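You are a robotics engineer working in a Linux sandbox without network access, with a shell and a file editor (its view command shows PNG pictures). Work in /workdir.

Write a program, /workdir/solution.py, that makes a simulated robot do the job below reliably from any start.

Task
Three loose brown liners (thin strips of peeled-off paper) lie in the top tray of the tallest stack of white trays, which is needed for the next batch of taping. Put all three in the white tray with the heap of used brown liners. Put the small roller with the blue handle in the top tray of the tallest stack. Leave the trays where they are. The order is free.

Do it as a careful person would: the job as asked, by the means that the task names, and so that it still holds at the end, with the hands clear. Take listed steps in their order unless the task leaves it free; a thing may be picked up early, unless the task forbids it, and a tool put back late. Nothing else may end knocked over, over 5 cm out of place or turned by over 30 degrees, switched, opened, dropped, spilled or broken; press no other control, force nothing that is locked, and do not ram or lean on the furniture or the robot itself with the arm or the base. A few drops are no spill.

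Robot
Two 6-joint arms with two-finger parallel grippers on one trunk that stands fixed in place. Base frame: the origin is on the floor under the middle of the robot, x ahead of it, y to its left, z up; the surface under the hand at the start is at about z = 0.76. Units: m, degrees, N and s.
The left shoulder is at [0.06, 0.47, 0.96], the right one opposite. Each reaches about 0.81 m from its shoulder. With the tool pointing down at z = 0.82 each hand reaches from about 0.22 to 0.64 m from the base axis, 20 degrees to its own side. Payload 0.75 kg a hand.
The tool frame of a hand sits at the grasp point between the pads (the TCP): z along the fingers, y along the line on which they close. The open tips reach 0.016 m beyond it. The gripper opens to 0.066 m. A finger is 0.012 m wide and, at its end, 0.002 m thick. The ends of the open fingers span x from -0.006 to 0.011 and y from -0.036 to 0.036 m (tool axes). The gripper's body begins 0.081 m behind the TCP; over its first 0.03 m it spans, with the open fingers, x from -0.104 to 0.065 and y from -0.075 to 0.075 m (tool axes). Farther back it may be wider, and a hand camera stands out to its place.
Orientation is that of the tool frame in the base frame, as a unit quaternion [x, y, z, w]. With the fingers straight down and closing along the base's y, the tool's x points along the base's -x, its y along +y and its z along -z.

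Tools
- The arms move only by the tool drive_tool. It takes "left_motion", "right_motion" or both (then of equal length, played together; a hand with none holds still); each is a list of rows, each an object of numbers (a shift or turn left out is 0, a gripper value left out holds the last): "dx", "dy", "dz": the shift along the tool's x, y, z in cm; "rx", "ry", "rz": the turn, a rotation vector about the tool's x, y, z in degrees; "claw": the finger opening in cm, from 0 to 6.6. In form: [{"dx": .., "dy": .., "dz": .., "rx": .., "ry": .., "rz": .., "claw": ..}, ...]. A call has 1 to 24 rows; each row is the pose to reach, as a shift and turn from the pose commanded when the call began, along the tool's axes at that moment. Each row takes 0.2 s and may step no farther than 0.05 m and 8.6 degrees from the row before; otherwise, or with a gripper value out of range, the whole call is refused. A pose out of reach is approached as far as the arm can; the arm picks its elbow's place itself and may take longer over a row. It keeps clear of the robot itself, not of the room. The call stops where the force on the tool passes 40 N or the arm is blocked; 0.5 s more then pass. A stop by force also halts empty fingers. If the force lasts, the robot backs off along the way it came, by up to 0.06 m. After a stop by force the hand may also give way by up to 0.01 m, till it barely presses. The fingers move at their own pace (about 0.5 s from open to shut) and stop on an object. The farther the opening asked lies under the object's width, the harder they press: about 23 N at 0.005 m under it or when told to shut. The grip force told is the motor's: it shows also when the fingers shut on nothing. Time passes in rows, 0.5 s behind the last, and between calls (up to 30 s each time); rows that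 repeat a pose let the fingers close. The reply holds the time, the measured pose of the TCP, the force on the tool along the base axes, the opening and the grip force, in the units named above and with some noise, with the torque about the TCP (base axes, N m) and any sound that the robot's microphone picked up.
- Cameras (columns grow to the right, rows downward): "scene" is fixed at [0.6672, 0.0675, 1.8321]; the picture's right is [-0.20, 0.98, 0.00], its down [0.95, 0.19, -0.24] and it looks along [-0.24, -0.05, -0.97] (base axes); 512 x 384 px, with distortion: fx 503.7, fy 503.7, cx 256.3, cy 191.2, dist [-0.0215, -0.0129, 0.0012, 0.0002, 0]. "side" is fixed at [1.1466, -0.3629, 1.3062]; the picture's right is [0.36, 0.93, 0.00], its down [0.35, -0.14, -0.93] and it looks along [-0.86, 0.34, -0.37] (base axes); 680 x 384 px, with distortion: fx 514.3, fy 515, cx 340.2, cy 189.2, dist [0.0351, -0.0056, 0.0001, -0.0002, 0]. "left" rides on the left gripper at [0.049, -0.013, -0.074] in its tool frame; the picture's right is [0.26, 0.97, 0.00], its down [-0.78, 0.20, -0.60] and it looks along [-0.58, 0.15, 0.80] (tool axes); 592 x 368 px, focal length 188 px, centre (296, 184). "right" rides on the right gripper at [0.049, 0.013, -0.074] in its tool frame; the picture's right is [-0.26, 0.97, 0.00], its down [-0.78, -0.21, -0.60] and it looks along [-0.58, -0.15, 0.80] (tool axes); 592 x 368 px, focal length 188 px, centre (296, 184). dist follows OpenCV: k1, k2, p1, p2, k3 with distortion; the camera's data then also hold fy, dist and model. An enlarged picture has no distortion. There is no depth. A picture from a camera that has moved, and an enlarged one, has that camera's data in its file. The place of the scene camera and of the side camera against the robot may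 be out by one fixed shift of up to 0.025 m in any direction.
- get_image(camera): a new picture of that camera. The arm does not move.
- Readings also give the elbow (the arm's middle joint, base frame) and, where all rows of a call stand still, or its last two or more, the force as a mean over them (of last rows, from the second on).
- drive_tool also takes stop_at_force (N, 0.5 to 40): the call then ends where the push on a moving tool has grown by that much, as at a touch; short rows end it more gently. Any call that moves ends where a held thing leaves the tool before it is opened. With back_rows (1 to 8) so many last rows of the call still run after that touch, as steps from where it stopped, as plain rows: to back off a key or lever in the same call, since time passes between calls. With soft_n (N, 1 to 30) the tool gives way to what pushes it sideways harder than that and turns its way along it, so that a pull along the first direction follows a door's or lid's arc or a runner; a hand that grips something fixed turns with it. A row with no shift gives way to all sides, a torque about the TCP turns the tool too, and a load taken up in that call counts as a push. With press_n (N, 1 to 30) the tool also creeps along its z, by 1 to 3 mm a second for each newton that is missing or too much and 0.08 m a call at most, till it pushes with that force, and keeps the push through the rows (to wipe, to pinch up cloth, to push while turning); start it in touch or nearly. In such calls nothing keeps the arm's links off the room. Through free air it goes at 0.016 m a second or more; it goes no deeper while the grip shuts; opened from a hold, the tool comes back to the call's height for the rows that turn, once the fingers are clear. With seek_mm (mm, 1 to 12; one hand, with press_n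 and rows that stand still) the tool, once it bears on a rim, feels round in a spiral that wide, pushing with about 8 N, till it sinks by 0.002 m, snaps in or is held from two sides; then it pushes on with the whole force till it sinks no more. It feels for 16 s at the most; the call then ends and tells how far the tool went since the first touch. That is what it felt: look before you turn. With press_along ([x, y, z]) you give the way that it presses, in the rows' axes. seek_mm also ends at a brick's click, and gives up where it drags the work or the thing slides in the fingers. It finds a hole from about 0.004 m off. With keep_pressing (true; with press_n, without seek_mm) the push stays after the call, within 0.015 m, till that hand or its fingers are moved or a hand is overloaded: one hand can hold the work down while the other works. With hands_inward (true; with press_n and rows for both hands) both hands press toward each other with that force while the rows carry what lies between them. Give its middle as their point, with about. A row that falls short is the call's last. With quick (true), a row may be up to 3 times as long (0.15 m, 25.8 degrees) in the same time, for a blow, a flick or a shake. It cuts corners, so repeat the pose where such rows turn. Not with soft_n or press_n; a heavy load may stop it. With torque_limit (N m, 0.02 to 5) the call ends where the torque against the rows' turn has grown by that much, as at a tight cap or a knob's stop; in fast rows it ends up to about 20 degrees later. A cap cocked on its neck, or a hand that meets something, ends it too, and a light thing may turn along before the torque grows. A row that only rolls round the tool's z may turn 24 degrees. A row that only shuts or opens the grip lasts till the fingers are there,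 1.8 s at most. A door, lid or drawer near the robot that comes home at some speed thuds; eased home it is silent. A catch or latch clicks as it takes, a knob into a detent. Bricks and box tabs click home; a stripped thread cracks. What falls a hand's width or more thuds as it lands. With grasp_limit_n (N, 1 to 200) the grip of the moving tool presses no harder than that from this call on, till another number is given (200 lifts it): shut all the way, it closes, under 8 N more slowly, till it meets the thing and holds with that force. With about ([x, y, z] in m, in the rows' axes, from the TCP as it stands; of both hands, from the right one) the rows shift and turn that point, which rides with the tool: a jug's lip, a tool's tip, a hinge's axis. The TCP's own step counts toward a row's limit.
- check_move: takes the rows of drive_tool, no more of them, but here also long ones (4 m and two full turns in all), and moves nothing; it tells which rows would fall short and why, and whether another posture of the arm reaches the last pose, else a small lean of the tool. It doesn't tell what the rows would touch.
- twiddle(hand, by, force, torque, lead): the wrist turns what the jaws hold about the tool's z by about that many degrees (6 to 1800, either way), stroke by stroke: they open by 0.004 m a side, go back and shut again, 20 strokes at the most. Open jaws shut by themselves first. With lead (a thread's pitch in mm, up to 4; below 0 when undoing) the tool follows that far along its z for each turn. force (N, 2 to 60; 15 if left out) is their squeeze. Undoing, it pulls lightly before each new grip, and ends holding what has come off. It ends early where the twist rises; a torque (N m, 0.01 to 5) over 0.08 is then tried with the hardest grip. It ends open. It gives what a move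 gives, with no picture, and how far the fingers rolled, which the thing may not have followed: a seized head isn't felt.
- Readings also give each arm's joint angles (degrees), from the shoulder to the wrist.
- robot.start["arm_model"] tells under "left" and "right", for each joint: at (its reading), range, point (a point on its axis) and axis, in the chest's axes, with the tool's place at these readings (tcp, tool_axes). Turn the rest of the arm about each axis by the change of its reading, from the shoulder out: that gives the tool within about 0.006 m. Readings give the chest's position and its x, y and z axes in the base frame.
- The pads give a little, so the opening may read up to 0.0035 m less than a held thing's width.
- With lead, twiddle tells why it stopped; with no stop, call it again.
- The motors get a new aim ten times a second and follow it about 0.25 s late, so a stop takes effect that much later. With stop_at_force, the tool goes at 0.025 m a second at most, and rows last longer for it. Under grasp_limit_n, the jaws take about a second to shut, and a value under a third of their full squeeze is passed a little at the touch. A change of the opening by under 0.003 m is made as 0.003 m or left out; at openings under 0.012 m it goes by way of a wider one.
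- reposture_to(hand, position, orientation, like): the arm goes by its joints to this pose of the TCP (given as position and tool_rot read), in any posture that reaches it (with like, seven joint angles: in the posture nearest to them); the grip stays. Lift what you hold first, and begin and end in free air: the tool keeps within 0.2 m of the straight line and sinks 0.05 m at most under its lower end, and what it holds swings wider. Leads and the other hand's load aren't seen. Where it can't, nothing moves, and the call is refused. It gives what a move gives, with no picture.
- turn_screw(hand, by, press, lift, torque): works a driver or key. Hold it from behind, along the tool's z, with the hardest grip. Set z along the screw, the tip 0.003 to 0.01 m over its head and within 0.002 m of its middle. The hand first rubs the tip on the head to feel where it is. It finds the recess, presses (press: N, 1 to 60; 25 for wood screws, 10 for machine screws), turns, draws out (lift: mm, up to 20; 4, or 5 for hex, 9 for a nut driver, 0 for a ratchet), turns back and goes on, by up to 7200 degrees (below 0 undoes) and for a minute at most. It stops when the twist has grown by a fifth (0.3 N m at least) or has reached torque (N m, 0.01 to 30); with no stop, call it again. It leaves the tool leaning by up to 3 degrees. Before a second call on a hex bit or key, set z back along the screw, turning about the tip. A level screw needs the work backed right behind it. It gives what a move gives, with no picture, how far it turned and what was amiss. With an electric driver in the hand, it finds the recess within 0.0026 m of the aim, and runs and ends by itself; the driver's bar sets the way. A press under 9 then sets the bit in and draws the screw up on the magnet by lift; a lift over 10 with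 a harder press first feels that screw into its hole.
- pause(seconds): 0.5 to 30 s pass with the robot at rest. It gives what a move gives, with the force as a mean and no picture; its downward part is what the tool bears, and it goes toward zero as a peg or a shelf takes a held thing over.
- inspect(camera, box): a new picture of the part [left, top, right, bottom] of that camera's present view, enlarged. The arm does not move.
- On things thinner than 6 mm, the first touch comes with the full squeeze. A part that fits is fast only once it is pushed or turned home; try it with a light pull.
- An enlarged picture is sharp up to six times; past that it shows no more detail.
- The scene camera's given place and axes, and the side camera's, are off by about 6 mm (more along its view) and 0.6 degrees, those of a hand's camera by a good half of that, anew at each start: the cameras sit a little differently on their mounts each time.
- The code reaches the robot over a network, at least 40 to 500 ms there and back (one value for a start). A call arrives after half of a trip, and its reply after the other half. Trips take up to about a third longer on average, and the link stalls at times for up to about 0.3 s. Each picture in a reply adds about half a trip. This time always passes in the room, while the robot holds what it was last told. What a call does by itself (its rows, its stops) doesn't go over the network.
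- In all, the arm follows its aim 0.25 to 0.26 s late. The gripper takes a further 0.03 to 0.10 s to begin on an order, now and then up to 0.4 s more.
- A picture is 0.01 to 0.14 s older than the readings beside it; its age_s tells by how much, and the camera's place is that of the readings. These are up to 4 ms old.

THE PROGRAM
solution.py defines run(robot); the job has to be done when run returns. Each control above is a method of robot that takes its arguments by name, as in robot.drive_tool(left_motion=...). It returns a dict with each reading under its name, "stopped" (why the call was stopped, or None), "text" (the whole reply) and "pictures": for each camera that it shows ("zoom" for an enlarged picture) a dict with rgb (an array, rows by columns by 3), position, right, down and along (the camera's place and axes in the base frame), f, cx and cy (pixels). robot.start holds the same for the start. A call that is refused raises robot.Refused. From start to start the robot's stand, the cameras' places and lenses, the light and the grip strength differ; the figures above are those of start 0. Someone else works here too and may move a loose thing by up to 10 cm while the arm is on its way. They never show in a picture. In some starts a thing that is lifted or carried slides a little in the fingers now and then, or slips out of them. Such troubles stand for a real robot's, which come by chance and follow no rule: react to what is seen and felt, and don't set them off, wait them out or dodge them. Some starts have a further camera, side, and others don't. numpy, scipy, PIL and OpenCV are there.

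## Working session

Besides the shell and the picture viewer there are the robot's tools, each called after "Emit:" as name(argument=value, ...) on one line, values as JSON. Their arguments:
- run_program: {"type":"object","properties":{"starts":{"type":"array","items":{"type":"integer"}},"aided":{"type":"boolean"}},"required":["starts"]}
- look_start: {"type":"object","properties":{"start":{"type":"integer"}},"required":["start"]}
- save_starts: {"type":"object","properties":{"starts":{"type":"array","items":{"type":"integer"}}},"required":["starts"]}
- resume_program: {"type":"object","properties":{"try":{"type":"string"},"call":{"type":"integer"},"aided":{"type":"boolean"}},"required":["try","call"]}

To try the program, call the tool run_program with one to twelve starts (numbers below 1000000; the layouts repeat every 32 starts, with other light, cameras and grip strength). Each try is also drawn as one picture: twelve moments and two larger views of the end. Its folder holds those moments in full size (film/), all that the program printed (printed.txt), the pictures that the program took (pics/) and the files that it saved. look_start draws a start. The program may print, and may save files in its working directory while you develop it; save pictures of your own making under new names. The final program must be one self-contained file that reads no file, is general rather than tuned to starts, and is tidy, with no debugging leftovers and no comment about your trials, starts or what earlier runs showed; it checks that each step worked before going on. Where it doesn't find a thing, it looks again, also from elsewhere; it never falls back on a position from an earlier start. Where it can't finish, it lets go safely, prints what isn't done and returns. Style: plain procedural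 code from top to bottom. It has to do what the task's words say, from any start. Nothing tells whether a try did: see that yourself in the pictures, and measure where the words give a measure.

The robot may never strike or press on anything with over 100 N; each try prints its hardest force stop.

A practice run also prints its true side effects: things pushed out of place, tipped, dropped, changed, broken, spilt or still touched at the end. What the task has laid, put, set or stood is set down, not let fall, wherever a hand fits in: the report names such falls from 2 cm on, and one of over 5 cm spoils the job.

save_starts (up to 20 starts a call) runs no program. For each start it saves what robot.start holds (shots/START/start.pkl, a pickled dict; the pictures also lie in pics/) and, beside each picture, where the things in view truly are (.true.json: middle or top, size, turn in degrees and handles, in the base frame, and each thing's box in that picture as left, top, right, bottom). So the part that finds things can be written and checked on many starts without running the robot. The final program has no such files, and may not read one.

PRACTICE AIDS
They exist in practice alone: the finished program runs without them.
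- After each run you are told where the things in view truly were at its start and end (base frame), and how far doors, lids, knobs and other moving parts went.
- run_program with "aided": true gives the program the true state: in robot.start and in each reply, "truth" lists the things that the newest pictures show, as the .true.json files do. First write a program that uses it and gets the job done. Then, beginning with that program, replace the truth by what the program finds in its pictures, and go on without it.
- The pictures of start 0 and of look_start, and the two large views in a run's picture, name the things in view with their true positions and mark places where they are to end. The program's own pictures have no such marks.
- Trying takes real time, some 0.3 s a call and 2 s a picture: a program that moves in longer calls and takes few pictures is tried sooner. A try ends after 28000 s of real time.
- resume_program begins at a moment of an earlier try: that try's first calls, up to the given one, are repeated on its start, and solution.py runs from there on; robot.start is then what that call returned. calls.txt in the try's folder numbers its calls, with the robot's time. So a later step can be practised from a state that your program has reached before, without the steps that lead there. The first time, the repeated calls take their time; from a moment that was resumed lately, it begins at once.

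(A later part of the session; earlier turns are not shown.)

Emit:
run_program(starts=[9,2,0,10], aided=true)

```text
start 9: the program ran to its end; ended at 76 s after 68 calls; force stops 0; side effects: none; picture: runs/008_start9/film.png
truly, at the start (base frame, m): used liner middle [0.318, -0.005, 0.92], its own corners [[0.333, 0.019, 0.922], [0.29, -0.011, 0.92], [0.302, -0.029, 0.92], [0.345, 0.001, 0.922]], 100% lying open; liner tray middle [0.39, 0.276, 0.768], turned -90.0 degrees; used liner middle [0.477, -0.012, 0.921], its own corners [[0.433, 0.015, 0.919], [0.504, -0.054, 0.926], [0.52, -0.038, 0.926], [0.449, 0.03, 0.919]], 100% lying open; used liner middle [0.319, -0.095, 0.921], its own corners [[0.314, -0.062, 0.92], [0.302, -0.124, 0.924], [0.324, -0.128, 0.924], [0.336, -0.066, 0.92]], 100% lying open; tape roller middle [0.333, -0.34, 0.811], turned -89.0 degrees; work tray middle [0.4, -0.046, 0.925], turned -91.0 degrees; battery tray middle [0.399, -0.047, 0.912], turned -91.0 degrees; battery tray middle [0.4, -0.046, 0.899], turned -91.0 degrees; battery tray middle [0.401, -0.046, 0.886], turned -91.0 degrees; battery tray middle [0.401, -0.046, 0.873], turned -91.0 degrees; battery tray middle [0.401, -0.046, 0.86], turned -91.0 degrees; battery tray middle [0.4, -0.046, 0.847], turned -91.0 degrees; battery tray middle [0.401, -0.046, 0.834], turned -91.0 degrees; battery tray middle [0.402, -0.046, 0.821], turned -91.0 degrees; battery tray middle [0.401, -0.046, 0.808], turned -91.0 degrees; battery tray middle [0.4, -0.046, 0.795], turned -91.0 degrees
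truly, at the end (base frame, m): used liner middle [0.297, 0.277, 0.77], its own corners [[0.279, 0.269, 0.772], [0.316, 0.265, 0.763], [0.32, 0.27, 0.765], [0.291, 0.28, 0.786]], 43% lying open; liner tray middle [0.39, 0.276, 0.768], turned -90.0 degrees; used liner middle [0.295, 0.219, 0.773], its own corners [[0.249, 0.215, 0.765], [0.325, 0.224, 0.802], [0.331, 0.238, 0.786], [0.255, 0.236, 0.763]], 66% lying open; used liner middle [0.291, 0.326, 0.771], its own corners [[0.264, 0.337, 0.763], [0.302, 0.305, 0.77], [0.311, 0.314, 0.787], [0.265, 0.338, 0.777]], 56% lying open; tape roller middle [0.333, -0.34, 0.811], turned -89.0 degrees; work tray middle [0.399, -0.048, 0.925], turned -91.0 degrees; roller wheel middle [0.334, -0.405, 0.814], turned to -0.0 degrees (shut 0.0, open 360.0); used liner middle [0.418, 0.351, 0.766], its own corners [[0.401, 0.382, 0.766], [0.414, 0.316, 0.769], [0.435, 0.32, 0.767], [0.422, 0.386, 0.763]], 100% lying open; used liner middle [0.411, 0.296, 0.765], its own corners [[0.402, 0.33, 0.767], [0.398, 0.264, 0.766], [0.42, 0.262, 0.765], [0.424, 0.329, 0.766]], 100% lying open; used liner middle [0.43, 0.326, 0.77], its own corners [[0.411, 0.352, 0.768], [0.428, 0.295, 0.776], [0.449, 0.301, 0.774], [0.432, 0.358, 0.767]], 100% lying open; used liner middle [0.431, 0.34, 0.77], its own corners [[0.418, 0.367, 0.767], [0.424, 0.313, 0.777], [0.445, 0.315, 0.776], [0.439, 0.369, 0.765]], 100% lying open; used liner middle [0.438, 0.298, 0.772], its own corners [[0.419, 0.321, 0.771], [0.437, 0.269, 0.777], [0.457, 0.276, 0.776], [0.439, 0.328, 0.77]], 100% lying open; used liner middle [0.441, 0.312, 0.768], its own corners [[0.462, 0.348, 0.772], [0.404, 0.292, 0.767], [0.419, 0.276, 0.766], [0.477, 0.332, 0.773]], 100% lying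 open; used liner middle [0.427, 0.265, 0.768], its own corners [[0.441, 0.293, 0.773], [0.398, 0.251, 0.769], [0.413, 0.236, 0.766], [0.456, 0.277, 0.769]], 100% lying open; used liner middle [0.444, 0.287, 0.767], its own corners [[0.473, 0.32, 0.768], [0.403, 0.271, 0.771], [0.415, 0.253, 0.768], [0.486, 0.302, 0.765]], 100% lying open; used liner middle [0.448, 0.29, 0.766], its own corners [[0.406, 0.301, 0.767], [0.479, 0.26, 0.767], [0.49, 0.279, 0.768], [0.416, 0.319, 0.77]], 100% lying open
truly, parts that move: roller wheel turns from 0 (shut) to 360 (open) degrees: -0 at the start, -0 to -0 on the way, -0 at the end; left margin of the part-used tape sheet turns from 0 (shut) to 90 (open) degrees: -0 at the start, -0 to -0 on the way, -0 at the end

start 2: the program ran to its end; ended at 81 s after 68 calls; force stops 0; side effects: none; picture: runs/008_start2/film.png
truly, at the start (base frame, m): used liner middle [0.329, 0.018, 0.92], its own corners [[0.345, 0.041, 0.922], [0.3, 0.014, 0.92], [0.312, -0.005, 0.92], [0.357, 0.023, 0.922]], 100% lying open; liner tray middle [0.419, 0.294, 0.768], turned -93.0 degrees; used liner middle [0.487, 0.001, 0.921], its own corners [[0.445, 0.031, 0.919], [0.512, -0.042, 0.926], [0.528, -0.027, 0.926], [0.462, 0.046, 0.919]], 100% lying open; used liner middle [0.324, -0.071, 0.921], its own corners [[0.322, -0.037, 0.92], [0.306, -0.099, 0.924], [0.327, -0.104, 0.924], [0.343, -0.043, 0.92]], 100% lying open; tape roller middle [0.323, -0.317, 0.811], turned -93.0 degrees; work tray middle [0.408, -0.028, 0.925], turned -94.0 degrees; battery tray middle [0.407, -0.028, 0.912], turned -94.0 degrees; battery tray middle [0.408, -0.027, 0.899], turned -95.0 degrees; battery tray middle [0.409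, -0.028, 0.886], turned -95.0 degrees; battery tray middle [0.41, -0.028, 0.873], turned -95.0 degrees; battery tray middle [0.409, -0.028, 0.86], turned -95.0 degrees; battery tray middle [0.408, -0.028, 0.847], turned -95.0 degrees; battery tray middle [0.409, -0.028, 0.834], turned -95.0 degrees; battery tray middle [0.41, -0.028, 0.821], turned -95.0 degrees; battery tray middle [0.409, -0.028, 0.808], turned -95.0 degrees; battery tray middle [0.408, -0.028, 0.795], turned -95.0 degrees
truly, at the end (base frame, m): used liner middle [0.336, 0.291, 0.77], its own corners [[0.315, 0.299, 0.769], [0.338, 0.273, 0.779], [0.356, 0.284, 0.776], [0.333, 0.302, 0.779]], 52% lying open; liner tray middle [0.419, 0.294, 0.768], turned -93.0 degrees; used liner middle [0.319, 0.216, 0.773], its own corners [[0.306, 0.255, 0.763], [0.3, 0.189, 0.764], [0.302, 0.188, 0.786], [0.302, 0.25, 0.782]], 47% lying open; used liner middle [0.323, 0.344, 0.771], its own corners [[0.298, 0.359, 0.763], [0.33, 0.321, 0.769], [0.338, 0.329, 0.788], [0.298, 0.36, 0.777]], 53% lying open; tape roller middle [0.323, -0.317, 0.811], turned -93.0 degrees; work tray middle [0.41, -0.028, 0.925], turned -94.0 degrees; roller wheel middle [0.32, -0.382, 0.814], turned to -0.0 degrees (shut 0.0, open 360.0); used liner middle [0.451, 0.368, 0.766], its own corners [[0.436, 0.4, 0.766], [0.445, 0.333, 0.769], [0.467, 0.336, 0.767], [0.458, 0.402, 0.763]], 100% lying open; used liner middle [0.441, 0.313, 0.765], its own corners [[0.435, 0.347, 0.767], [0.426, 0.282, 0.766], [0.448, 0.279, 0.765], [0.456, 0.345, 0.766]], 100% lying open; used liner middle [0.462, 0.342, 0.77], its own corners [[0.445, 0.369, 0.768], [0.458, 0.311, 0.776], [0.479, 0.316, 0.774], [0.466, 0.374, 0.767]], 100% lying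 open; used liner middle [0.464, 0.356, 0.77], its own corners [[0.452, 0.383, 0.767], [0.455, 0.329, 0.777], [0.477, 0.33, 0.776], [0.474, 0.384, 0.765]], 100% lying open; used liner middle [0.468, 0.314, 0.772], its own corners [[0.45, 0.337, 0.771], [0.465, 0.285, 0.777], [0.486, 0.29, 0.776], [0.471, 0.343, 0.77]], 100% lying open; used liner middle [0.472, 0.327, 0.768], its own corners [[0.495, 0.362, 0.772], [0.434, 0.309, 0.767], [0.448, 0.293, 0.766], [0.51, 0.345, 0.773]], 100% lying open; used liner middle [0.455, 0.281, 0.768], its own corners [[0.471, 0.308, 0.773], [0.425, 0.269, 0.769], [0.44, 0.253, 0.766], [0.485, 0.292, 0.769]], 100% lying open; used liner middle [0.473, 0.302, 0.767], its own corners [[0.505, 0.333, 0.768], [0.432, 0.289, 0.771], [0.443, 0.27, 0.768], [0.516, 0.315, 0.765]], 100% lying open; used liner middle [0.478, 0.304, 0.766], its own corners [[0.436, 0.318, 0.767], [0.507, 0.273, 0.767], [0.519, 0.291, 0.768], [0.448, 0.336, 0.77]], 100% lying open
truly, parts that move: roller wheel turns from 0 (shut) to 360 (open) degrees: -0 at the start, -0 to -0 on the way, -0 at the end; left margin of the part-used tape sheet turns from 0 (shut) to 90 (open) degrees: -0 at the start, -0 to -0 on the way, -0 at the end

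start 0: the program ran to its end; ended at 76 s after 68 calls; force stops 0; side effects: none; picture: runs/008_start0/film.png
truly, at the start (base frame, m): used liner middle [0.358, 0.003, 0.92], its own corners [[0.373, 0.027, 0.922], [0.33, -0.004, 0.92], [0.343, -0.022, 0.92], [0.386, 0.009, 0.922]], 100% lying open; liner tray middle [0.428, 0.284, 0.768], turned -89.0 degrees; used liner middle [0.517, -0.002, 0.921], its own corners [[0.473, 0.024, 0.919], [0.545, -0.044, 0.926], [0.56, -0.028, 0.926], [0.488, 0.04, 0.919]], 100% lying open; used liner middle [0.36, -0.087, 0.921], its own corners [[0.355, -0.053, 0.92], [0.344, -0.116, 0.924], [0.365, -0.12, 0.924], [0.377, -0.057, 0.92]], 100% lying open; tape roller middle [0.377, -0.332, 0.811], turned -88.0 degrees; work tray middle [0.441, -0.038, 0.925], turned -90.0 degrees; battery tray middle [0.44, -0.038, 0.912], turned -90.0 degrees; battery tray middle [0.441, -0.037, 0.899], turned -90.0 degrees; battery tray middle [0.441, -0.037, 0.886], turned -90.0 degrees; battery tray middle [0.442, -0.037, 0.873], turned -90.0 degrees; battery tray middle [0.441, -0.037, 0.86], turned -90.0 degrees; battery tray middle [0.441, -0.037, 0.847], turned -91.0 degrees; battery tray middle [0.441, -0.037, 0.834], turned -91.0 degrees; battery tray middle [0.442, -0.037, 0.821], turned -90.0 degrees; battery tray middle [0.441, -0.037, 0.808], turned -91.0 degrees; battery tray middle [0.44, -0.037, 0.795], turned -90.0 degrees
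truly, at the end (base frame, m): used liner middle [0.343, 0.285, 0.768], its own corners [[0.316, 0.289, 0.764], [0.366, 0.272, 0.764], [0.369, 0.281, 0.763], [0.319, 0.296, 0.763]], 46% lying open; liner tray middle [0.428, 0.284, 0.768], turned -89.0 degrees; used liner middle [0.518, 0.002, 0.926], its own corners [[0.48, 0.034, 0.925], [0.541, -0.038, 0.938], [0.558, -0.027, 0.929], [0.496, 0.045, 0.92]], 82% lying open; used liner middle [0.343, 0.344, 0.769], its own corners [[0.315, 0.357, 0.772], [0.358, 0.321, 0.777], [0.373, 0.335, 0.771], [0.321, 0.365, 0.768]], 70% lying open; tape roller middle [0.377, -0.332, 0.811], turned -88.0 degrees; work tray middle [0.437, -0.039, 0.925], turned -91.0 degrees; used liner middle [0.455, 0.36, 0.766], its own corners [[0.437, 0.391, 0.766], [0.451, 0.325, 0.769], [0.472, 0.329, 0.767], [0.458, 0.395, 0.763]], 100% lying open; used liner middle [0.448, 0.305, 0.765], its own corners [[0.439, 0.339, 0.767], [0.436, 0.272, 0.766], [0.458, 0.271, 0.765], [0.461, 0.338, 0.766]], 100% lying open; used liner middle [0.467, 0.336, 0.77], its own corners [[0.448, 0.361, 0.768], [0.465, 0.304, 0.776], [0.486, 0.311, 0.774], [0.469, 0.367, 0.767]], 100% lying open; used liner middle [0.468, 0.35, 0.77], its own corners [[0.454, 0.376, 0.767], [0.461, 0.322, 0.777], [0.482, 0.324, 0.776], [0.476, 0.378, 0.765]], 100% lying open; used liner middle [0.475, 0.308, 0.772], its own corners [[0.455, 0.33, 0.771], [0.474, 0.278, 0.777], [0.495, 0.286, 0.776], [0.476, 0.337, 0.77]], 100% lying open; roller wheel middle [0.378, -0.397, 0.814], turned to -0.0 degrees (shut 0.0, open 360.0); used liner middle [0.478, 0.322, 0.768], its own corners [[0.499, 0.358, 0.772], [0.441, 0.301, 0.767], [0.457, 0.285, 0.766], [0.514, 0.342, 0.773]],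 100% lying open; used liner middle [0.465, 0.274, 0.768], its own corners [[0.478, 0.302, 0.773], [0.436, 0.26, 0.769], [0.451, 0.245, 0.766], [0.494, 0.287, 0.769]], 100% lying open; used liner middle [0.481, 0.296, 0.767], its own corners [[0.51, 0.33, 0.768], [0.441, 0.28, 0.771], [0.453, 0.262, 0.768], [0.523, 0.312, 0.765]], 100% lying open; used liner middle [0.485, 0.299, 0.766], its own corners [[0.443, 0.309, 0.767], [0.517, 0.269, 0.767], [0.527, 0.289, 0.768], [0.453, 0.329, 0.77]], 100% lying open
truly, parts that move: roller wheel turns from 0 (shut) to 360 (open) degrees: -0 at the start, -0 to -0 on the way, -0 at the end; left margin of the part-used tape sheet turns from 0 (shut) to 90 (open) degrees: -0 at the start, -0 to -0 on the way, -0 at the end

start 10: the program ran to its end; ended at 91 s after 68 calls; force stops 0; side effects: none; picture: runs/008_start10/film.png
truly, at the start (base frame, m): used liner middle [0.375, 0.094, 0.92], its own corners [[0.389, 0.118, 0.922], [0.347, 0.087, 0.92], [0.361, 0.069, 0.92], [0.403, 0.101, 0.922]], 100% lying open; liner tray middle [0.438, 0.377, 0.768], turned -88.0 degrees; used liner middle [0.534, 0.092, 0.921], its own corners [[0.49, 0.117, 0.919], [0.563, 0.051, 0.926], [0.578, 0.067, 0.926], [0.505, 0.134, 0.919]], 100% lying open; used liner middle [0.379, 0.004, 0.921], its own corners [[0.374, 0.037, 0.92], [0.364, -0.025, 0.924], [0.385, -0.029, 0.924], [0.395, 0.034, 0.92]], 100% lying open; tape roller middle [0.402, -0.241, 0.811], turned -87.0 degrees; work tray middle [0.459, 0.055, 0.925], turned -89.0 degrees; battery tray middle [0.458, 0.055, 0.912], turned -89.0 degrees; battery tray middle [0.459, 0.056, 0.899], turned -89.0 degrees; battery tray middle [0.459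, 0.056, 0.886], turned -89.0 degrees; battery tray middle [0.46, 0.056, 0.873], turned -89.0 degrees; battery tray middle [0.459, 0.056, 0.86], turned -89.0 degrees; battery tray middle [0.459, 0.056, 0.847], turned -89.0 degrees; battery tray middle [0.459, 0.056, 0.834], turned -89.0 degrees; battery tray middle [0.46, 0.055, 0.821], turned -89.0 degrees; battery tray middle [0.459, 0.055, 0.808], turned -89.0 degrees; battery tray middle [0.459, 0.055, 0.795], turned -89.0 degrees
truly, at the end (base frame, m): used liner middle [0.348, 0.378, 0.767], its own corners [[0.375, 0.379, 0.763], [0.323, 0.39, 0.763], [0.32, 0.379, 0.764], [0.371, 0.364, 0.764]], 71% lying open; liner tray middle [0.438, 0.377, 0.768], turned -88.0 degrees; used liner middle [0.339, 0.304, 0.773], its own corners [[0.3, 0.323, 0.763], [0.349, 0.272, 0.767], [0.354, 0.274, 0.788], [0.299, 0.316, 0.78]], 51% lying open; used liner middle [0.352, 0.436, 0.768], its own corners [[0.32, 0.443, 0.765], [0.374, 0.414, 0.771], [0.384, 0.433, 0.771], [0.328, 0.457, 0.763]], 78% lying open; tape roller middle [0.402, -0.241, 0.811], turned -87.0 degrees; work tray middle [0.461, 0.055, 0.925], turned -89.0 degrees; used liner middle [0.463, 0.453, 0.766], its own corners [[0.445, 0.484, 0.766], [0.46, 0.418, 0.769], [0.482, 0.423, 0.767], [0.466, 0.488, 0.763]], 100% lying open; used liner middle [0.476, 0.429, 0.77], its own corners [[0.457, 0.454, 0.768], [0.475, 0.398, 0.776], [0.496, 0.405, 0.774], [0.478, 0.461, 0.767]], 100% lying open; used liner middle [0.458, 0.398, 0.765], its own corners [[0.448, 0.431, 0.767], [0.446, 0.365, 0.766], [0.468, 0.364, 0.765], [0.47, 0.431, 0.766]], 100% lying open; used liner middle [0.477, 0.443, 0.77], its own corners [[0.462, 0.469, 0.767], [0.47, 0.415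, 0.777], [0.492, 0.418, 0.776], [0.484, 0.472, 0.765]], 100% lying open; used liner middle [0.485, 0.401, 0.772], its own corners [[0.465, 0.423, 0.771], [0.485, 0.372, 0.777], [0.505, 0.38, 0.776], [0.485, 0.431, 0.77]], 100% lying open; used liner middle [0.488, 0.415, 0.768], its own corners [[0.507, 0.452, 0.772], [0.451, 0.393, 0.767], [0.467, 0.378, 0.766], [0.523, 0.437, 0.773]], 100% lying open; used liner middle [0.476, 0.367, 0.768], its own corners [[0.488, 0.396, 0.773], [0.447, 0.353, 0.769], [0.463, 0.338, 0.766], [0.504, 0.381, 0.769]], 100% lying open; used liner middle [0.492, 0.39, 0.767], its own corners [[0.52, 0.424, 0.768], [0.451, 0.372, 0.771], [0.464, 0.355, 0.768], [0.533, 0.407, 0.765]], 100% lying open; used liner middle [0.495, 0.393, 0.766], its own corners [[0.453, 0.402, 0.767], [0.527, 0.364, 0.767], [0.537, 0.384, 0.768], [0.463, 0.422, 0.77]], 100% lying open; used liner middle [0.507, 0.441, 0.765], its own corners [[0.469, 0.451, 0.766], [0.533, 0.412, 0.769], [0.544, 0.431, 0.77], [0.48, 0.47, 0.765]], 100% lying open
truly, parts that move: roller wheel turns from 0 (shut) to 360 (open) degrees: -0 at the start, -0 to -0 on the way, -0 at the end; left margin of the part-used tape sheet turns from 0 (shut) to 90 (open) degrees: -0 at the start, -0 to -0 on the way, -0 at the end
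```

```bash
cd /workdir; for D in $(ls -d runs/008*); do echo $D; grep -E "plan|liner|stopped|close" $D/out.txt | sed -e 's/.*close.*gap/ close gap/' | cut -c1-150 | tr -s ' ' | tr '\n' ';' | sed 's/plan/\nplan/g'; echo; done
```

```text
runs/008_start0

plan [ 0.516 -0.002 0.919] [ 16.252 -43.363 27. 0. ] GAP 0.8; liner [ 4. -0. 19.] 1.0 [0.518, -0.003, 0.921]; close gap 0.0073 0.0 ; liner [ 3. 3. 14.] 0.86 [0.521, 0.001, 0.926]; liner [28. 5. 71.] 0.82 [0.521, 0.002, 0.926]; liner [-96. 90. 80.] 1.0 [0.465, 0.274, 0.768]; liner [-99. 86. 21.] 1.0 [0.465, 0.274, 0.768];
plan [0.358 0.002 0.919] [ 12.051 -140.098 9. 5. ] GAP 0.3; liner [ 4. -0. 17.] 1.0 [0.358, 0.002, 0.92]; close gap 0.0032 0.0 ; liner [ 3. -2. 12.] 0.39 [0.356, 0.003, 0.924]; liner [ 3. -3. 11.] 0.37 [0.354, 0.008, 0.998]; liner [-2. 1. 13.] 0.37 [0.348, 0.283, 0.83]; liner [-1. -0. 22.] 0.46 [0.343, 0.285, 0.768];
plan [ 0.359 -0.087 0.919] [ 16.971 -100.345 27. 0. ] GAP 0.4; liner [ 4. -1. 19.] 1.0 [0.36, -0.088, 0.921]; close gap 0.0032 0.3 ; liner [ 1. -1. 14.] 0.6 [0.364, -0.087, 0.927]; liner [ 3. 0. 14.] 0.6 [0.357, -0.086, 0.987]; liner [-2. 1. 15.] 0.63 [0.348, 0.345, 0.828]; liner [-0. -1. 21.] 0.7 [0.343, 0.344, 0.769];
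runs/008_start10

plan [0.534 0.092 0.919] [ 9.076 -42.332 15. 0. ] GAP 0.3; liner [ 4. 0. 17.] 1.0 [0.535, 0.092, 0.921]; close gap 0.0031 0.5 ; liner [5. 3. 4.] 0.48 [0.533, 0.097, 0.934]; liner [4. 3. 4.] 0.49 [0.53, 0.1, 1.002]; liner [6. 5. 5.] 0.48 [0.349, 0.326, 0.841]; liner [ 8. -17. 15.] 0.51 [0.339, 0.304, 0.773];
plan [0.376 0.094 0.919] [ 1.738 36.87 0. 0. ] GAP 0.8; liner [ 1. -0. 17.] 1.0 [0.376, 0.093, 0.92]; close gap 0.0079 1.1 ; liner [ 1. -2. 13.] 0.58 [0.377, 0.092, 0.924]; liner [ 1. -2. 12.] 0.53 [0.376, 0.095, 0.961]; liner [ 2. 1. 12.] 0.56 [0.357, 0.377, 0.829]; liner [ 0. 0. 23.] 0.71 [0.348, 0.378, 0.767];
plan [0.38 0.004 0.919] [ 4.461 -98.575 6. 0. ] GAP 0.6; liner [ 2. -1. 19.] 1.0 [0.38, 0.004, 0.92]; close gap 0.0057 0.6 ; liner [ 1. 2. 13.] 0.64 [0.381, 0.002, 0.925]; liner [ 1. 3. 12.] 0.67 [0.382, 0.005, 0.996]; liner [ 2. 2. 13.] 0.66 [0.353, 0.441, 0.829]; liner [ 1. -0. 23.] 0.78 [0.352, 0.436, 0.768];
runs/008_start2

plan [0.487 0.002 0.919] [ 12.601 -47.668 21. 0. ] GAP 0.4; liner [ 3. -2. 18.] 1.0 [0.487, 0.001, 0.921]; close gap 0.0042 1.2 ; liner [6. 3. 2.] 0.46 [0.485, 0.011, 0.935]; liner [6. 4. 2.] 0.45 [0.484, 0.012, 0.999]; liner [4. 4. 3.] 0.42 [0.333, 0.238, 0.842]; liner [ 5. -23. 15.] 0.42 [0.32, 0.216, 0.773];
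plan [0.33 0.018 0.919] [ 1.797 -149.036 0. 0. ] GAP 0.6; liner [ 3. 0. 15.] 1.0 [0.33, 0.018, 0.92]; close gap 0.0053 0.1 ; liner [5. 1. 7.] 0.39 [0.332, 0.018, 0.928]; liner [4. 0. 6.] 0.38 [0.331, 0.02, 0.981]; liner [ 2. 0. 10.] 0.42 [0.334, 0.295, 0.834]; liner [-2. -1. 19.] 0.52 [0.336, 0.291, 0.77];
plan [ 0.325 -0.071 0.919] [ 11.613 -104.583 18. 0. ] GAP 0.8; liner [ 4. 0. 18.] 1.0 [0.325, -0.071, 0.92]; close gap 0.0082 0.0 ; liner [2. 1. 9.] 0.52 [0.324, -0.072, 0.929]; liner [3. 1. 8.] 0.59 [0.323, -0.066, 0.999]; liner [-1. 4. 10.] 0.53 [0.336, 0.358, 0.834]; liner [ 6. -13. 20.] 0.53 [0.323, 0.344, 0.771];
runs/008_start9

plan [ 0.477 -0.012 0.919] [ 14.504 -43.973 24. 0. ] GAP 0.6; liner [ 3. -0. 16.] 1.0 [0.478, -0.013, 0.921]; close gap 0.0064 1.5 ; liner [1. 2. 6.] 0.62 [0.482, -0.006, 0.931]; liner [2. 2. 5.] 0.6 [0.471, -0.009, 0.995]; liner [ 2. 3. 12.] 0.73 [0.303, 0.219, 0.832]; liner [10. -1. 16.] 0.66 [0.295, 0.219, 0.773];
plan [ 0.317 -0.007 0.919] [ 1.675 -145.408 0. 0. ] GAP 0.4; liner [ 4. 0. 17.] 1.0 [0.317, -0.007, 0.92]; close gap 0.0016 23.8 ; liner [ 4. -2. 8.] 0.34 [0.315, -0.005, 0.928]; liner [ 3. -2. 8.] 0.37 [0.315, -0.004, 1.0]; liner [10. -3. 8.] 0.35 [0.298, 0.274, 0.834]; liner [ 7. -4. 19.] 0.43 [0.297, 0.277, 0.77];
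plan [ 0.318 -0.096 0.919] [ 15.118 -101.399 24. 0. ] GAP 0.5; liner [ 3. 0. 16.] 1.0 [0.318, -0.097, 0.921]; close gap 0.0045 1.2 ; liner [-0. 1. 8.] 0.47 [0.32, -0.096, 0.93]; liner [-1. 1. 7.] 0.42 [0.317, -0.093, 0.999]; liner [ 4. 0. 10.] 0.47 [0.304, 0.338, 0.832]; liner [ 9. -13. 20.] 0.56 [0.291, 0.326, 0.771];
```

```bash
cd /workdir
cat > dev/ov.py <<'E'
import sys,pickle,cv2,numpy as np
def proj(c,P):
    v=np.atleast_2d(P)-c['position']; z=v@c['along']
    return np.c_[c['cx']+c['f']*(v@c['right'])/z,c['cy']+c['f']*(v@c['down'])/z],z
ims=[]
for d in sys.argv[2:]:
    L=pickle.load(open(d+'/log.pkl','rb'))
    for i,(n,kw,r) in enumerate(L):
        if kw.get('tag') in sys.argv[1].split(','):
            c=list(r['pictures'].values())[0]; im=np.ascontiguousarray(c['rgb'][...,::-1])
            for t in r['truth']:
                if t['name']=='used liner' and t['centre'][2]>0.9: K=np.array(t['own_corners'])
                elif t['name']=='work tray':
                    a=np.radians(t['yaw']); u=np.array([np.cos(a),np.sin(a),0]); v=np.array([-u[1],u[0],0]); o=np.array(t['centre']); o[2]=0.934
                    K=np.array([o+u*.1275*i+v*.17*j for i,j in((1,1),(1,-1),(-1,-1),(-1,1))])
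                else: continue
                P=np.concatenate([np.linspace(K[k],K[(k+1)%4],25) for k in range(4)])
                uv,z=proj(c,P)
                for p in uv[z>0.01]: cv2.circle(im,tuple(int(x) for x in p),1,(0,0,255),-1)
            ims.append(cv2.resize(im[:260],None,fx=.8,fy=.8,interpolation=cv2.INTER_AREA))
cv2.imwrite('view/a.png',np.vstack([np.hstack(ims[k:k+3]) for k in range(0,len(ims),3)]))
E
python3 dev/ov.py hover runs/008*
```

```text
(no output)
```

View /workdir/view/a.png

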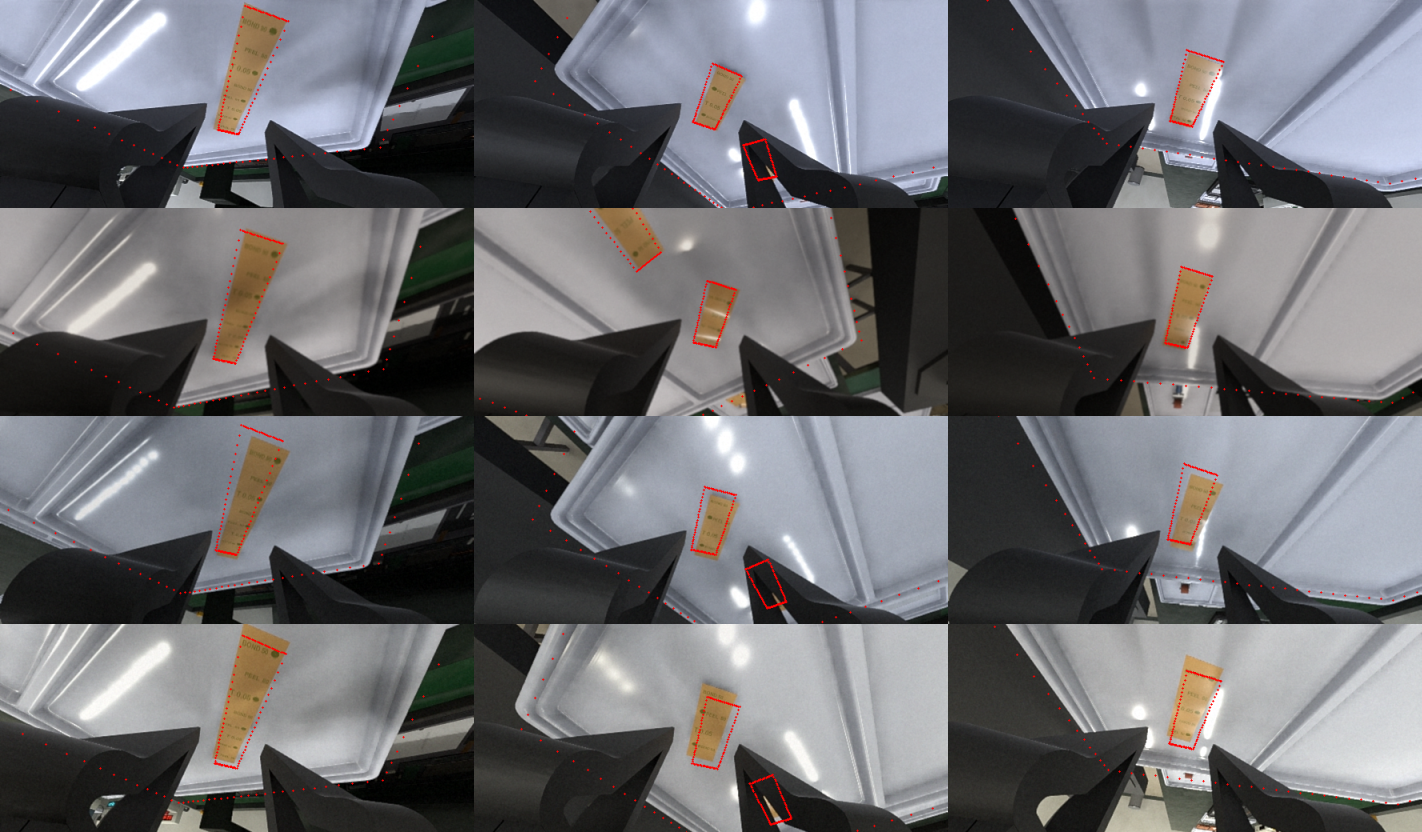

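```bash
cd /workdir
cat > dev/vis.py <<'E'
import cv2
import numpy as np
from scipy.optimize import minimize

TABLE_Z = 0.76
TRAY_HALF = np.array([0.170, 0.1275])
RIM_WIDTH = 0.014
RIM_HEIGHT = 0.015


def project(pic, points):
    v = np.asarray(points, float) - pic["position"]
    depth = np.maximum(v @ pic["along"], 1e-4)
    x, y = v @ pic["right"] / depth, v @ pic["down"] / depth
    k1, k2, p1, p2, k3 = pic.get("dist", np.zeros(5))
    r2 = np.minimum(x * x + y * y, 1.5)
    radial = 1 + r2 * (k1 + r2 * (k2 + r2 * k3))
    x, y = (x * radial + 2 * p1 * x * y + p2 * (r2 + 2 * x * x),
            y * radial + p1 * (r2 + 2 * y * y) + 2 * p2 * x * y)
    return np.stack([pic["cx"] + pic["f"] * x, pic["cy"] + pic.get("fy", pic["f"]) * y], -1)


def turn(angle):
    c, s = np.cos(np.radians(angle)), np.sin(np.radians(angle))
    return np.array([[c, -s], [s, c]])


def plan_view(pic, centre, half, z, cell, yaw=0.0):
    u, v = (np.arange(-round(h / cell), round(h / cell) + 1) * cell for h in half)
    xy = np.stack(np.meshgrid(u, v, indexing="ij"), -1) @ turn(yaw).T + np.asarray(centre)[:2]
    px = project(pic, np.dstack([xy, np.full(xy.shape[:2], z)])).astype(np.float32)
    rows, cols = pic["rgb"].shape[:2]
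    seen = (px >= 0).all(-1) & (px <= (cols - 1, rows - 1)).all(-1)
    rgb = cv2.remap(pic["rgb"].astype(np.float32), np.clip(px, -1, 4000), None, cv2.INTER_LINEAR, borderMode=cv2.BORDER_REPLICATE)
    return rgb, xy, seen
E
cat > dev/t1.py <<'E'
import sys,pickle,json,glob; sys.path.insert(0,'dev')
from vis import *
def truth(s):
    return [t for f in glob.glob(f'shots/{s}/pics/*.true.json') for t in json.load(open(f))['things']]
if __name__=='__main__':
    ims=[]
    for s in (0,3,7,10):
        pic=pickle.load(open(f'shots/{s}/start.pkl','rb'))['pictures']['scene']
        t=[t for t in truth(s) if t['name']=='work tray'][0]
        rgb,xy,seen=plan_view(pic,t['centre'],(0.22,0.18),0.934,0.001,t['yaw']+90)
        im=np.ascontiguousarray(rgb[...,::-1].astype(np.uint8)); cv2.rectangle(im,(180-127,50),(180+128,390),(0,0,255)); ims.append(im)
    cv2.imwrite('view/a.png',np.hstack(ims))
E
python3 dev/t1.py
```

```text
(no output)
```

View /workdir/view/a.png

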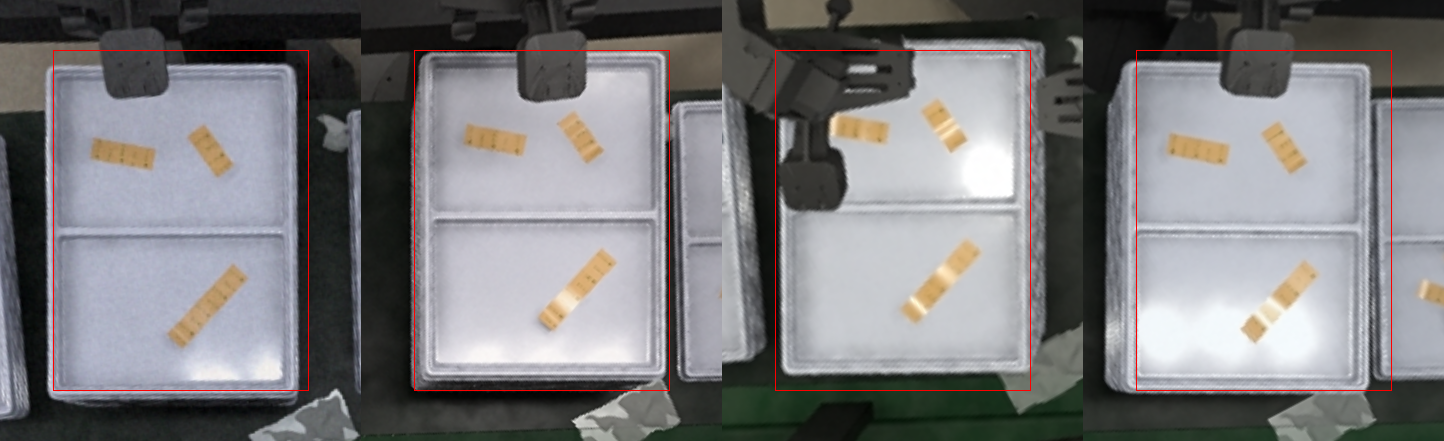

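```bash
cd /workdir; cat >> dev/vis.py <<'E'

RIDGE_HALF = np.array([0.161, 0.119])

def ridge_strength(pic, points, across):
    px = project(pic, np.stack([points - across, points, points + across])).astype(np.float32)
    blue = pic["rgb"][..., 2].astype(np.float32)
    before, on, after = cv2.remap(blue, px, None, cv2.INTER_CUBIC)
    return np.clip((on - np.maximum(before, after)) / (on + 60), -0.02, 0.12)


def tray_lines(x, y, z, yaw, half=None):
    a, b = RIDGE_HALF if half is None else half
    t = np.linspace(-0.9, 0.9, 60)
    lines = [np.c_[np.full_like(t, u), b * t] for u in (-a, 0, a)] + [np.c_[a * t, np.full_like(t, v)] for v in (-b, b)]
    across = np.repeat([[0.005, 0]] * 3 + [[0, 0.005]] * 2, len(t), 0) @ turn(yaw).T
    xy = np.vstack(lines) @ turn(yaw).T + (x, y)
    return np.c_[xy, np.full(len(xy), z)], np.c_[across, np.zeros(len(xy))]


def refine_tray(pic, guess):
    cost = lambda p: -ridge_strength(pic, *tray_lines(*p)).mean()
    simplex = np.vstack([guess, guess + np.diag([0.002, 0.002, 0.01, 0.7])])
    fit = minimize(cost, guess, method="Nelder-Mead", options={"initial_simplex": simplex, "xatol": 1e-3, "fatol": 1e-5})
    return fit.x, -fit.fun


def find_trays(pic):
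    cell, level, eye = 0.003, TABLE_Z + 0.1, pic["position"]
    centre, half = (0.45, 0.0), (0.42, 0.9)
    rgb, _, seen = plan_view(pic, centre, half, level, cell)
    du, dv = np.gradient(cv2.GaussianBlur(rgb[..., 2], (0, 0), 1.5))
    edge = (du + 1j * dv)[seen]
    main = np.degrees(np.angle(np.sum(edge ** 4 / (abs(edge) ** 2 + 1)))) / 4
    guesses = []
    for yaw in main + np.r_[-6:7, 84:97]:
        rgb, xy, seen = plan_view(pic, centre, half if yaw - main < 45 else half[::-1], level, cell, yaw)
        blue = rgb[..., 2]
        lines = []
        for axis, box in ((0, (65, 1)), (1, (1, 91))):
            beside = np.maximum(np.roll(blue, 2, axis), np.roll(blue, -2, axis))
            ridge = np.clip((blue - beside) / (blue + 60), -0.02, 0.08) * (seen & (blue > 70))
            lines.append(np.sqrt(np.maximum(cv2.blur(ridge, box), 0)))
        pad = 80
        cross, side = (np.pad(m, pad) for m in lines)
        n, m = blue.shape
        best, height = np.zeros((n, m), np.float32), np.zeros((n, m))
        for z in np.arange(TABLE_Z - 0.04, TABLE_Z + 0.3, 0.01):
            a, b = np.round(RIDGE_HALF * (eye[2] - level) / (eye[2] - z) / cell).astype(int)
            score = (sum(cross[pad + k:pad + k + n, pad:-pad] for k in (-a, 0, a))
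                     + sum(side[pad:-pad, pad + k:pad + k + m] for k in (-b, b)))
            height[score > best] = z
            best = np.maximum(best, score)
        for i, j in np.argwhere((best == cv2.dilate(best, np.ones((41, 41)))) & (best > 0.5)):
            at = eye[:2] + (xy[i, j] - eye[:2]) * (eye[2] - height[i, j]) / (eye[2] - level)
            guesses.append((best[i, j], np.r_[at, height[i, j], yaw]))
    trays = []
    for score, guess in sorted(guesses, key=lambda g: -g[0]):
        if all(np.any(abs((guess[:2] - t[:2]) @ turn(t[3])) > 1.9 * RIDGE_HALF) for t, _, _ in trays):
            trays.append((*refine_tray(pic, guess), score))
    return trays
E
cat > dev/t2.py <<'E'
import sys,os,time; sys.path.insert(0,'dev')
from t1 import *
np.set_printoptions(precision=3,suppress=True,linewidth=200)
A=[]
for s in sorted(int(x) for x in os.listdir('shots')):
    pic=pickle.load(open(f'shots/{s}/start.pkl','rb'))['pictures']['scene']
    T=truth(s); t0=time.time()
    tr=find_trays(pic); out=f'{s} {time.time()-t0:.1f}s '
    used=set()
    for n in ('work tray','liner tray'):
        t=[t for t in T if t['name']==n][0]; g=np.r_[t['centre'][:2],t['foot_top_z'][1],t['yaw']+90]
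        k=min(range(len(tr)),key=lambda k:np.linalg.norm(tr[k][0][:2]-g[:2])); used.add(k)
        p=tr[k][0]
        f=minimize(lambda q:-ridge_strength(pic,*tray_lines(q[0],q[1],p[2],p[3],q[2:])).mean(),np.r_[p[:2],RIDGE_HALF],method='Nelder-Mead',options={'initial_simplex':np.r_[p[:2],RIDGE_HALF]+np.vstack([np.zeros(4),np.eye(4)*.001])})
        A.append(f.x[2:]*(pic['position'][2]-g[2])/(pic['position'][2]-p[2]))
        out+=f"{np.round((p-g)*[1000,1000,1000,1]).astype(int)} {tr[k][1]:.3f} {tr[k][2]:.2f} | "
    print(out,' '.join(f"({t[0][0]:.2f} {t[0][1]:.2f} {t[0][2]:.3f} {t[1]:.3f} {t[2]:.2f})" for k,t in enumerate(tr) if k not in used))
print(np.median(A,0)*1000,np.std(A,0)*1000)
E
python3 dev/t2.py
```

```text
0 1.3s [10 -9  4  0] 0.097 1.23 | [  6 -13   8   1] 0.099 1.09 |  (0.48 -0.38 0.823 0.094 1.13) (0.76 0.03 0.741 0.036 0.54) (0.49 0.55 0.946 0.028 0.53)
1 1.2s [-11  -9   4   0] 0.083 1.14 | [-12 -12   2   0] 0.101 1.23 |  (0.46 -0.36 0.819 0.095 1.30)
2 1.2s [ 9 -2 -3 -1] 0.093 1.19 | [ 8 -6 -4  0] 0.105 1.32 |  (0.41 -0.36 0.817 0.107 1.36) (0.73 0.01 0.747 0.039 0.54)
3 1.1s [-9  6 -8  0] 0.103 1.12 | [-11   3  -3   0] 0.110 1.19 |  (0.42 -0.33 0.803 0.078 1.05) (0.50 0.54 0.953 0.050 0.73)
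4 1.1s [ 1 -3  4  0] 0.083 1.26 | [-2 -6  3  1] 0.090 1.08 |  (0.51 -0.36 0.827 0.080 1.06) (0.60 0.55 0.930 0.037 0.64) (0.87 0.08 0.840 0.025 0.52)
5 1.0s [-13   6  -7   0] 0.109 1.22 | [-12   1  -5   0] 0.102 1.26 |  (0.50 -0.37 0.811 0.109 1.32) (0.84 -0.09 0.769 0.039 0.58)
6 1.1s [ 4  2 -2  0] 0.099 1.23 | [ 3 -1 -2  0] 0.106 1.30 |  (0.49 -0.45 0.814 0.094 1.27) (0.54 0.47 0.928 0.044 0.71) (0.81 -0.07 0.769 0.043 0.57) (0.80 0.16 0.828 0.041 0.54)
7 1.1s [-12   1   3   0] 0.082 1.13 | [-14  -4  -8   0] 0.062 1.09 |  (0.45 -0.36 0.811 0.092 1.26) (0.38 0.60 0.979 0.055 0.82)
8 1.1s [  2 -16  -5   1] 0.096 1.25 | [ -4 -18  -6   0] 0.106 1.32 |  (0.46 -0.38 0.813 0.081 1.13) (0.57 0.53 0.910 0.052 0.96) (0.24 0.60 0.761 0.031 0.57)
9 1.0s [ 7 -3 -8  1] 0.099 1.07 | [ 3 -6 -5  1] 0.092 1.18 |  (0.43 -0.38 0.809 0.095 1.21)
10 1.1s [  6 -14  -2   0] 0.103 1.17 | [  8 -14 -14   0] 0.093 1.25 |  (0.49 -0.29 0.824 0.073 1.05) (0.49 0.61 0.910 0.072 1.03) (0.79 0.11 0.798 0.039 0.56)
11 1.0s [ 0 -1 -1  0] 0.101 1.25 | [ 2 -5  1  0] 0.089 1.13 |  (0.52 -0.35 0.815 0.094 1.08)
12 1.0s [-13  -9  11  -1] 0.092 1.30 | [-14 -13   8   0] 0.098 1.25 |  (0.56 -0.36 0.829 0.102 1.32) (0.83 0.39 0.798 0.032 0.51)
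13 1.1s [12 -3  3  0] 0.098 1.24 | [ 8 -7  3  0] 0.102 1.19 |  (0.45 -0.36 0.817 0.105 1.22) (0.52 0.58 0.981 0.058 0.88) (0.60 -0.59 0.952 0.025 0.51)
14 1.1s [-11  -8   6   0] 0.099 1.17 | [-17 -13   2   0] 0.103 1.19 |  (0.40 -0.35 0.828 0.107 1.24) (0.38 0.56 0.741 0.035 0.57) (0.14 0.66 0.720 0.029 0.52)
15 1.0s [ -8 -15   3   0] 0.088 1.22 | [ -8 -20   1   0] 0.090 1.18 |  (0.60 -0.36 0.827 0.088 1.23) (0.49 0.57 0.926 0.045 0.67) (0.82 0.25 0.822 0.013 0.52)
16 1.1s [ 5 15  9  0] 0.095 1.04 | [ 6 14 10 -1] 0.094 1.04 |  (0.50 -0.32 0.823 0.093 1.15) (0.55 0.61 0.981 0.049 0.76) (0.85 -0.38 1.000 0.024 0.56)
17 1.0s [-156    8   -6    1] 0.037 0.67 | [  5  13 -17   1] 0.062 1.01 |  (0.45 -0.35 0.814 0.105 1.33) (0.59 -0.01 0.911 0.049 0.92)
18 1.1s [ 1 -3 -2  1] 0.086 1.13 | [-3 -6  1  0] 0.078 1.15 |  (0.43 -0.35 0.811 0.091 1.26) (0.57 0.59 0.974 0.056 0.89)
19 1.0s [ 3 19 -2  0] 0.085 1.16 | [ 3 20  1  0] 0.076 1.10 |  (0.48 -0.33 0.811 0.084 1.07) (0.53 0.55 0.935 0.051 0.72)
32 1.0s [ 0 12  0  0] 0.087 1.21 | [-3  6  0  0] 0.081 1.16 |  (0.46 -0.36 0.818 0.097 1.34) (0.33 0.55 0.721 0.025 0.51)
33 1.0s [28 10  2  0] 0.086 1.10 | [23  6 -7  0] 0.108 1.30 |  (0.50 -0.34 0.809 0.109 1.30)
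34 1.1s [14  4 -1 -2] 0.096 1.28 | [20  0  3 -1] 0.082 1.10 |  (0.42 -0.36 0.814 0.105 1.28) (0.75 -0.05 0.778 0.033 0.55)
35 1.0s [ 1 -8  8  0] 0.089 1.13 | [ -1 -13   2   0] 0.101 1.19 |  (0.43 -0.34 0.831 0.101 1.29)
100 1.3s [-2 -1  3 -1] 0.103 1.33 | [-2 -6  1  0] 0.099 1.16 |  (0.50 -0.36 0.823 0.104 1.31)
101 1.0s [-8 -7  8  1] 0.097 1.32 | [-11 -10  10   1] 0.090 1.15 |  (0.51 -0.39 0.827 0.072 1.09) (0.63 0.53 0.945 0.064 0.91)
102 1.0s [-9 -7  0  0] 0.076 1.05 | [-11  -7  -8   0] 0.085 1.18 |  (0.47 -0.45 0.817 0.099 1.33)
103 1.0s [-10 -11  11   0] 0.084 1.11 | [-12 -16  -1  -1] 0.066 1.05 |  (0.45 -0.37 0.822 0.082 1.23) (0.40 0.51 0.993 0.019 0.62)
1000 1.0s [-3 12 -8  0] 0.082 1.17 | [ -2  10 -10  -1] 0.084 1.28 |  (0.45 -0.36 0.810 0.076 1.14) (0.57 0.55 0.928 0.054 0.76) (0.80 -0.00 0.777 0.036 0.57)
1001 1.0s [11 -7 -9  0] 0.090 1.11 | [ 11 -11  -9   1] 0.087 1.15 |  (0.43 -0.38 0.810 0.096 1.14)
1002 1.0s [-7 -5 -3  0] 0.075 1.11 | [ -6 -10  -2   0] 0.087 1.17 |  (0.48 -0.28 0.823 0.109 1.34) (0.79 0.13 0.875 0.022 0.51)
1003 1.1s [ 0 -4 22  0] 0.087 1.14 | [ 3 -6 26  0] 0.099 1.32 |  (0.52 -0.35 0.844 0.102 1.23) (0.75 0.25 0.955 0.038 0.62) (0.81 -0.02 0.792 0.031 0.61) (0.45 0.54 0.994 0.030 0.55)
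[160.954 119.258] [1.101 0.934]
```

```bash
cd /workdir; cat > dev/t3.py <<'E'
import sys,pickle,cv2,numpy as np
ims=[]
def feat(rgb):
    f=cv2.GaussianBlur(rgb.astype(np.float32),(0,0),1)+10
    w=np.log(f[...,0]/f[...,2]); lum=f.min(-1)
    white=(lum>0.6*np.percentile(lum,90))
    w-=np.median(w[white])
    return cv2.applyColorMap(np.clip(w/0.4*255,0,255).astype(np.uint8),cv2.COLORMAP_JET)
for d,k in (('runs/004_start9',0),('runs/008_start2',2),('runs/008_start10',0)):
    L=pickle.load(open(d+'/log.pkl','rb'))
    a=[r for n,kw,r in L if kw.get('tag')=='open'][k]['pictures']['left']['rgb'][:230,50:550]
    sys.path.insert(0,'dev'); from vis import *
    t=[t for t in L[0][2]['truth'] if t['name']=='liner tray'][0]
    b=plan_view(L[-1][2]['pictures']['scene'],np.array(t['centre'])-[0.06,0,0],(0.115,0.1),0.77,0.001)[0][:230].astype(np.uint8)
    ims.append(np.hstack([a[...,::-1],feat(a),b[...,::-1],feat(b)]))
cv2.imwrite('view/a.png',np.vstack(ims))
E
python3 dev/t3.py
```

```text
(no output)
```

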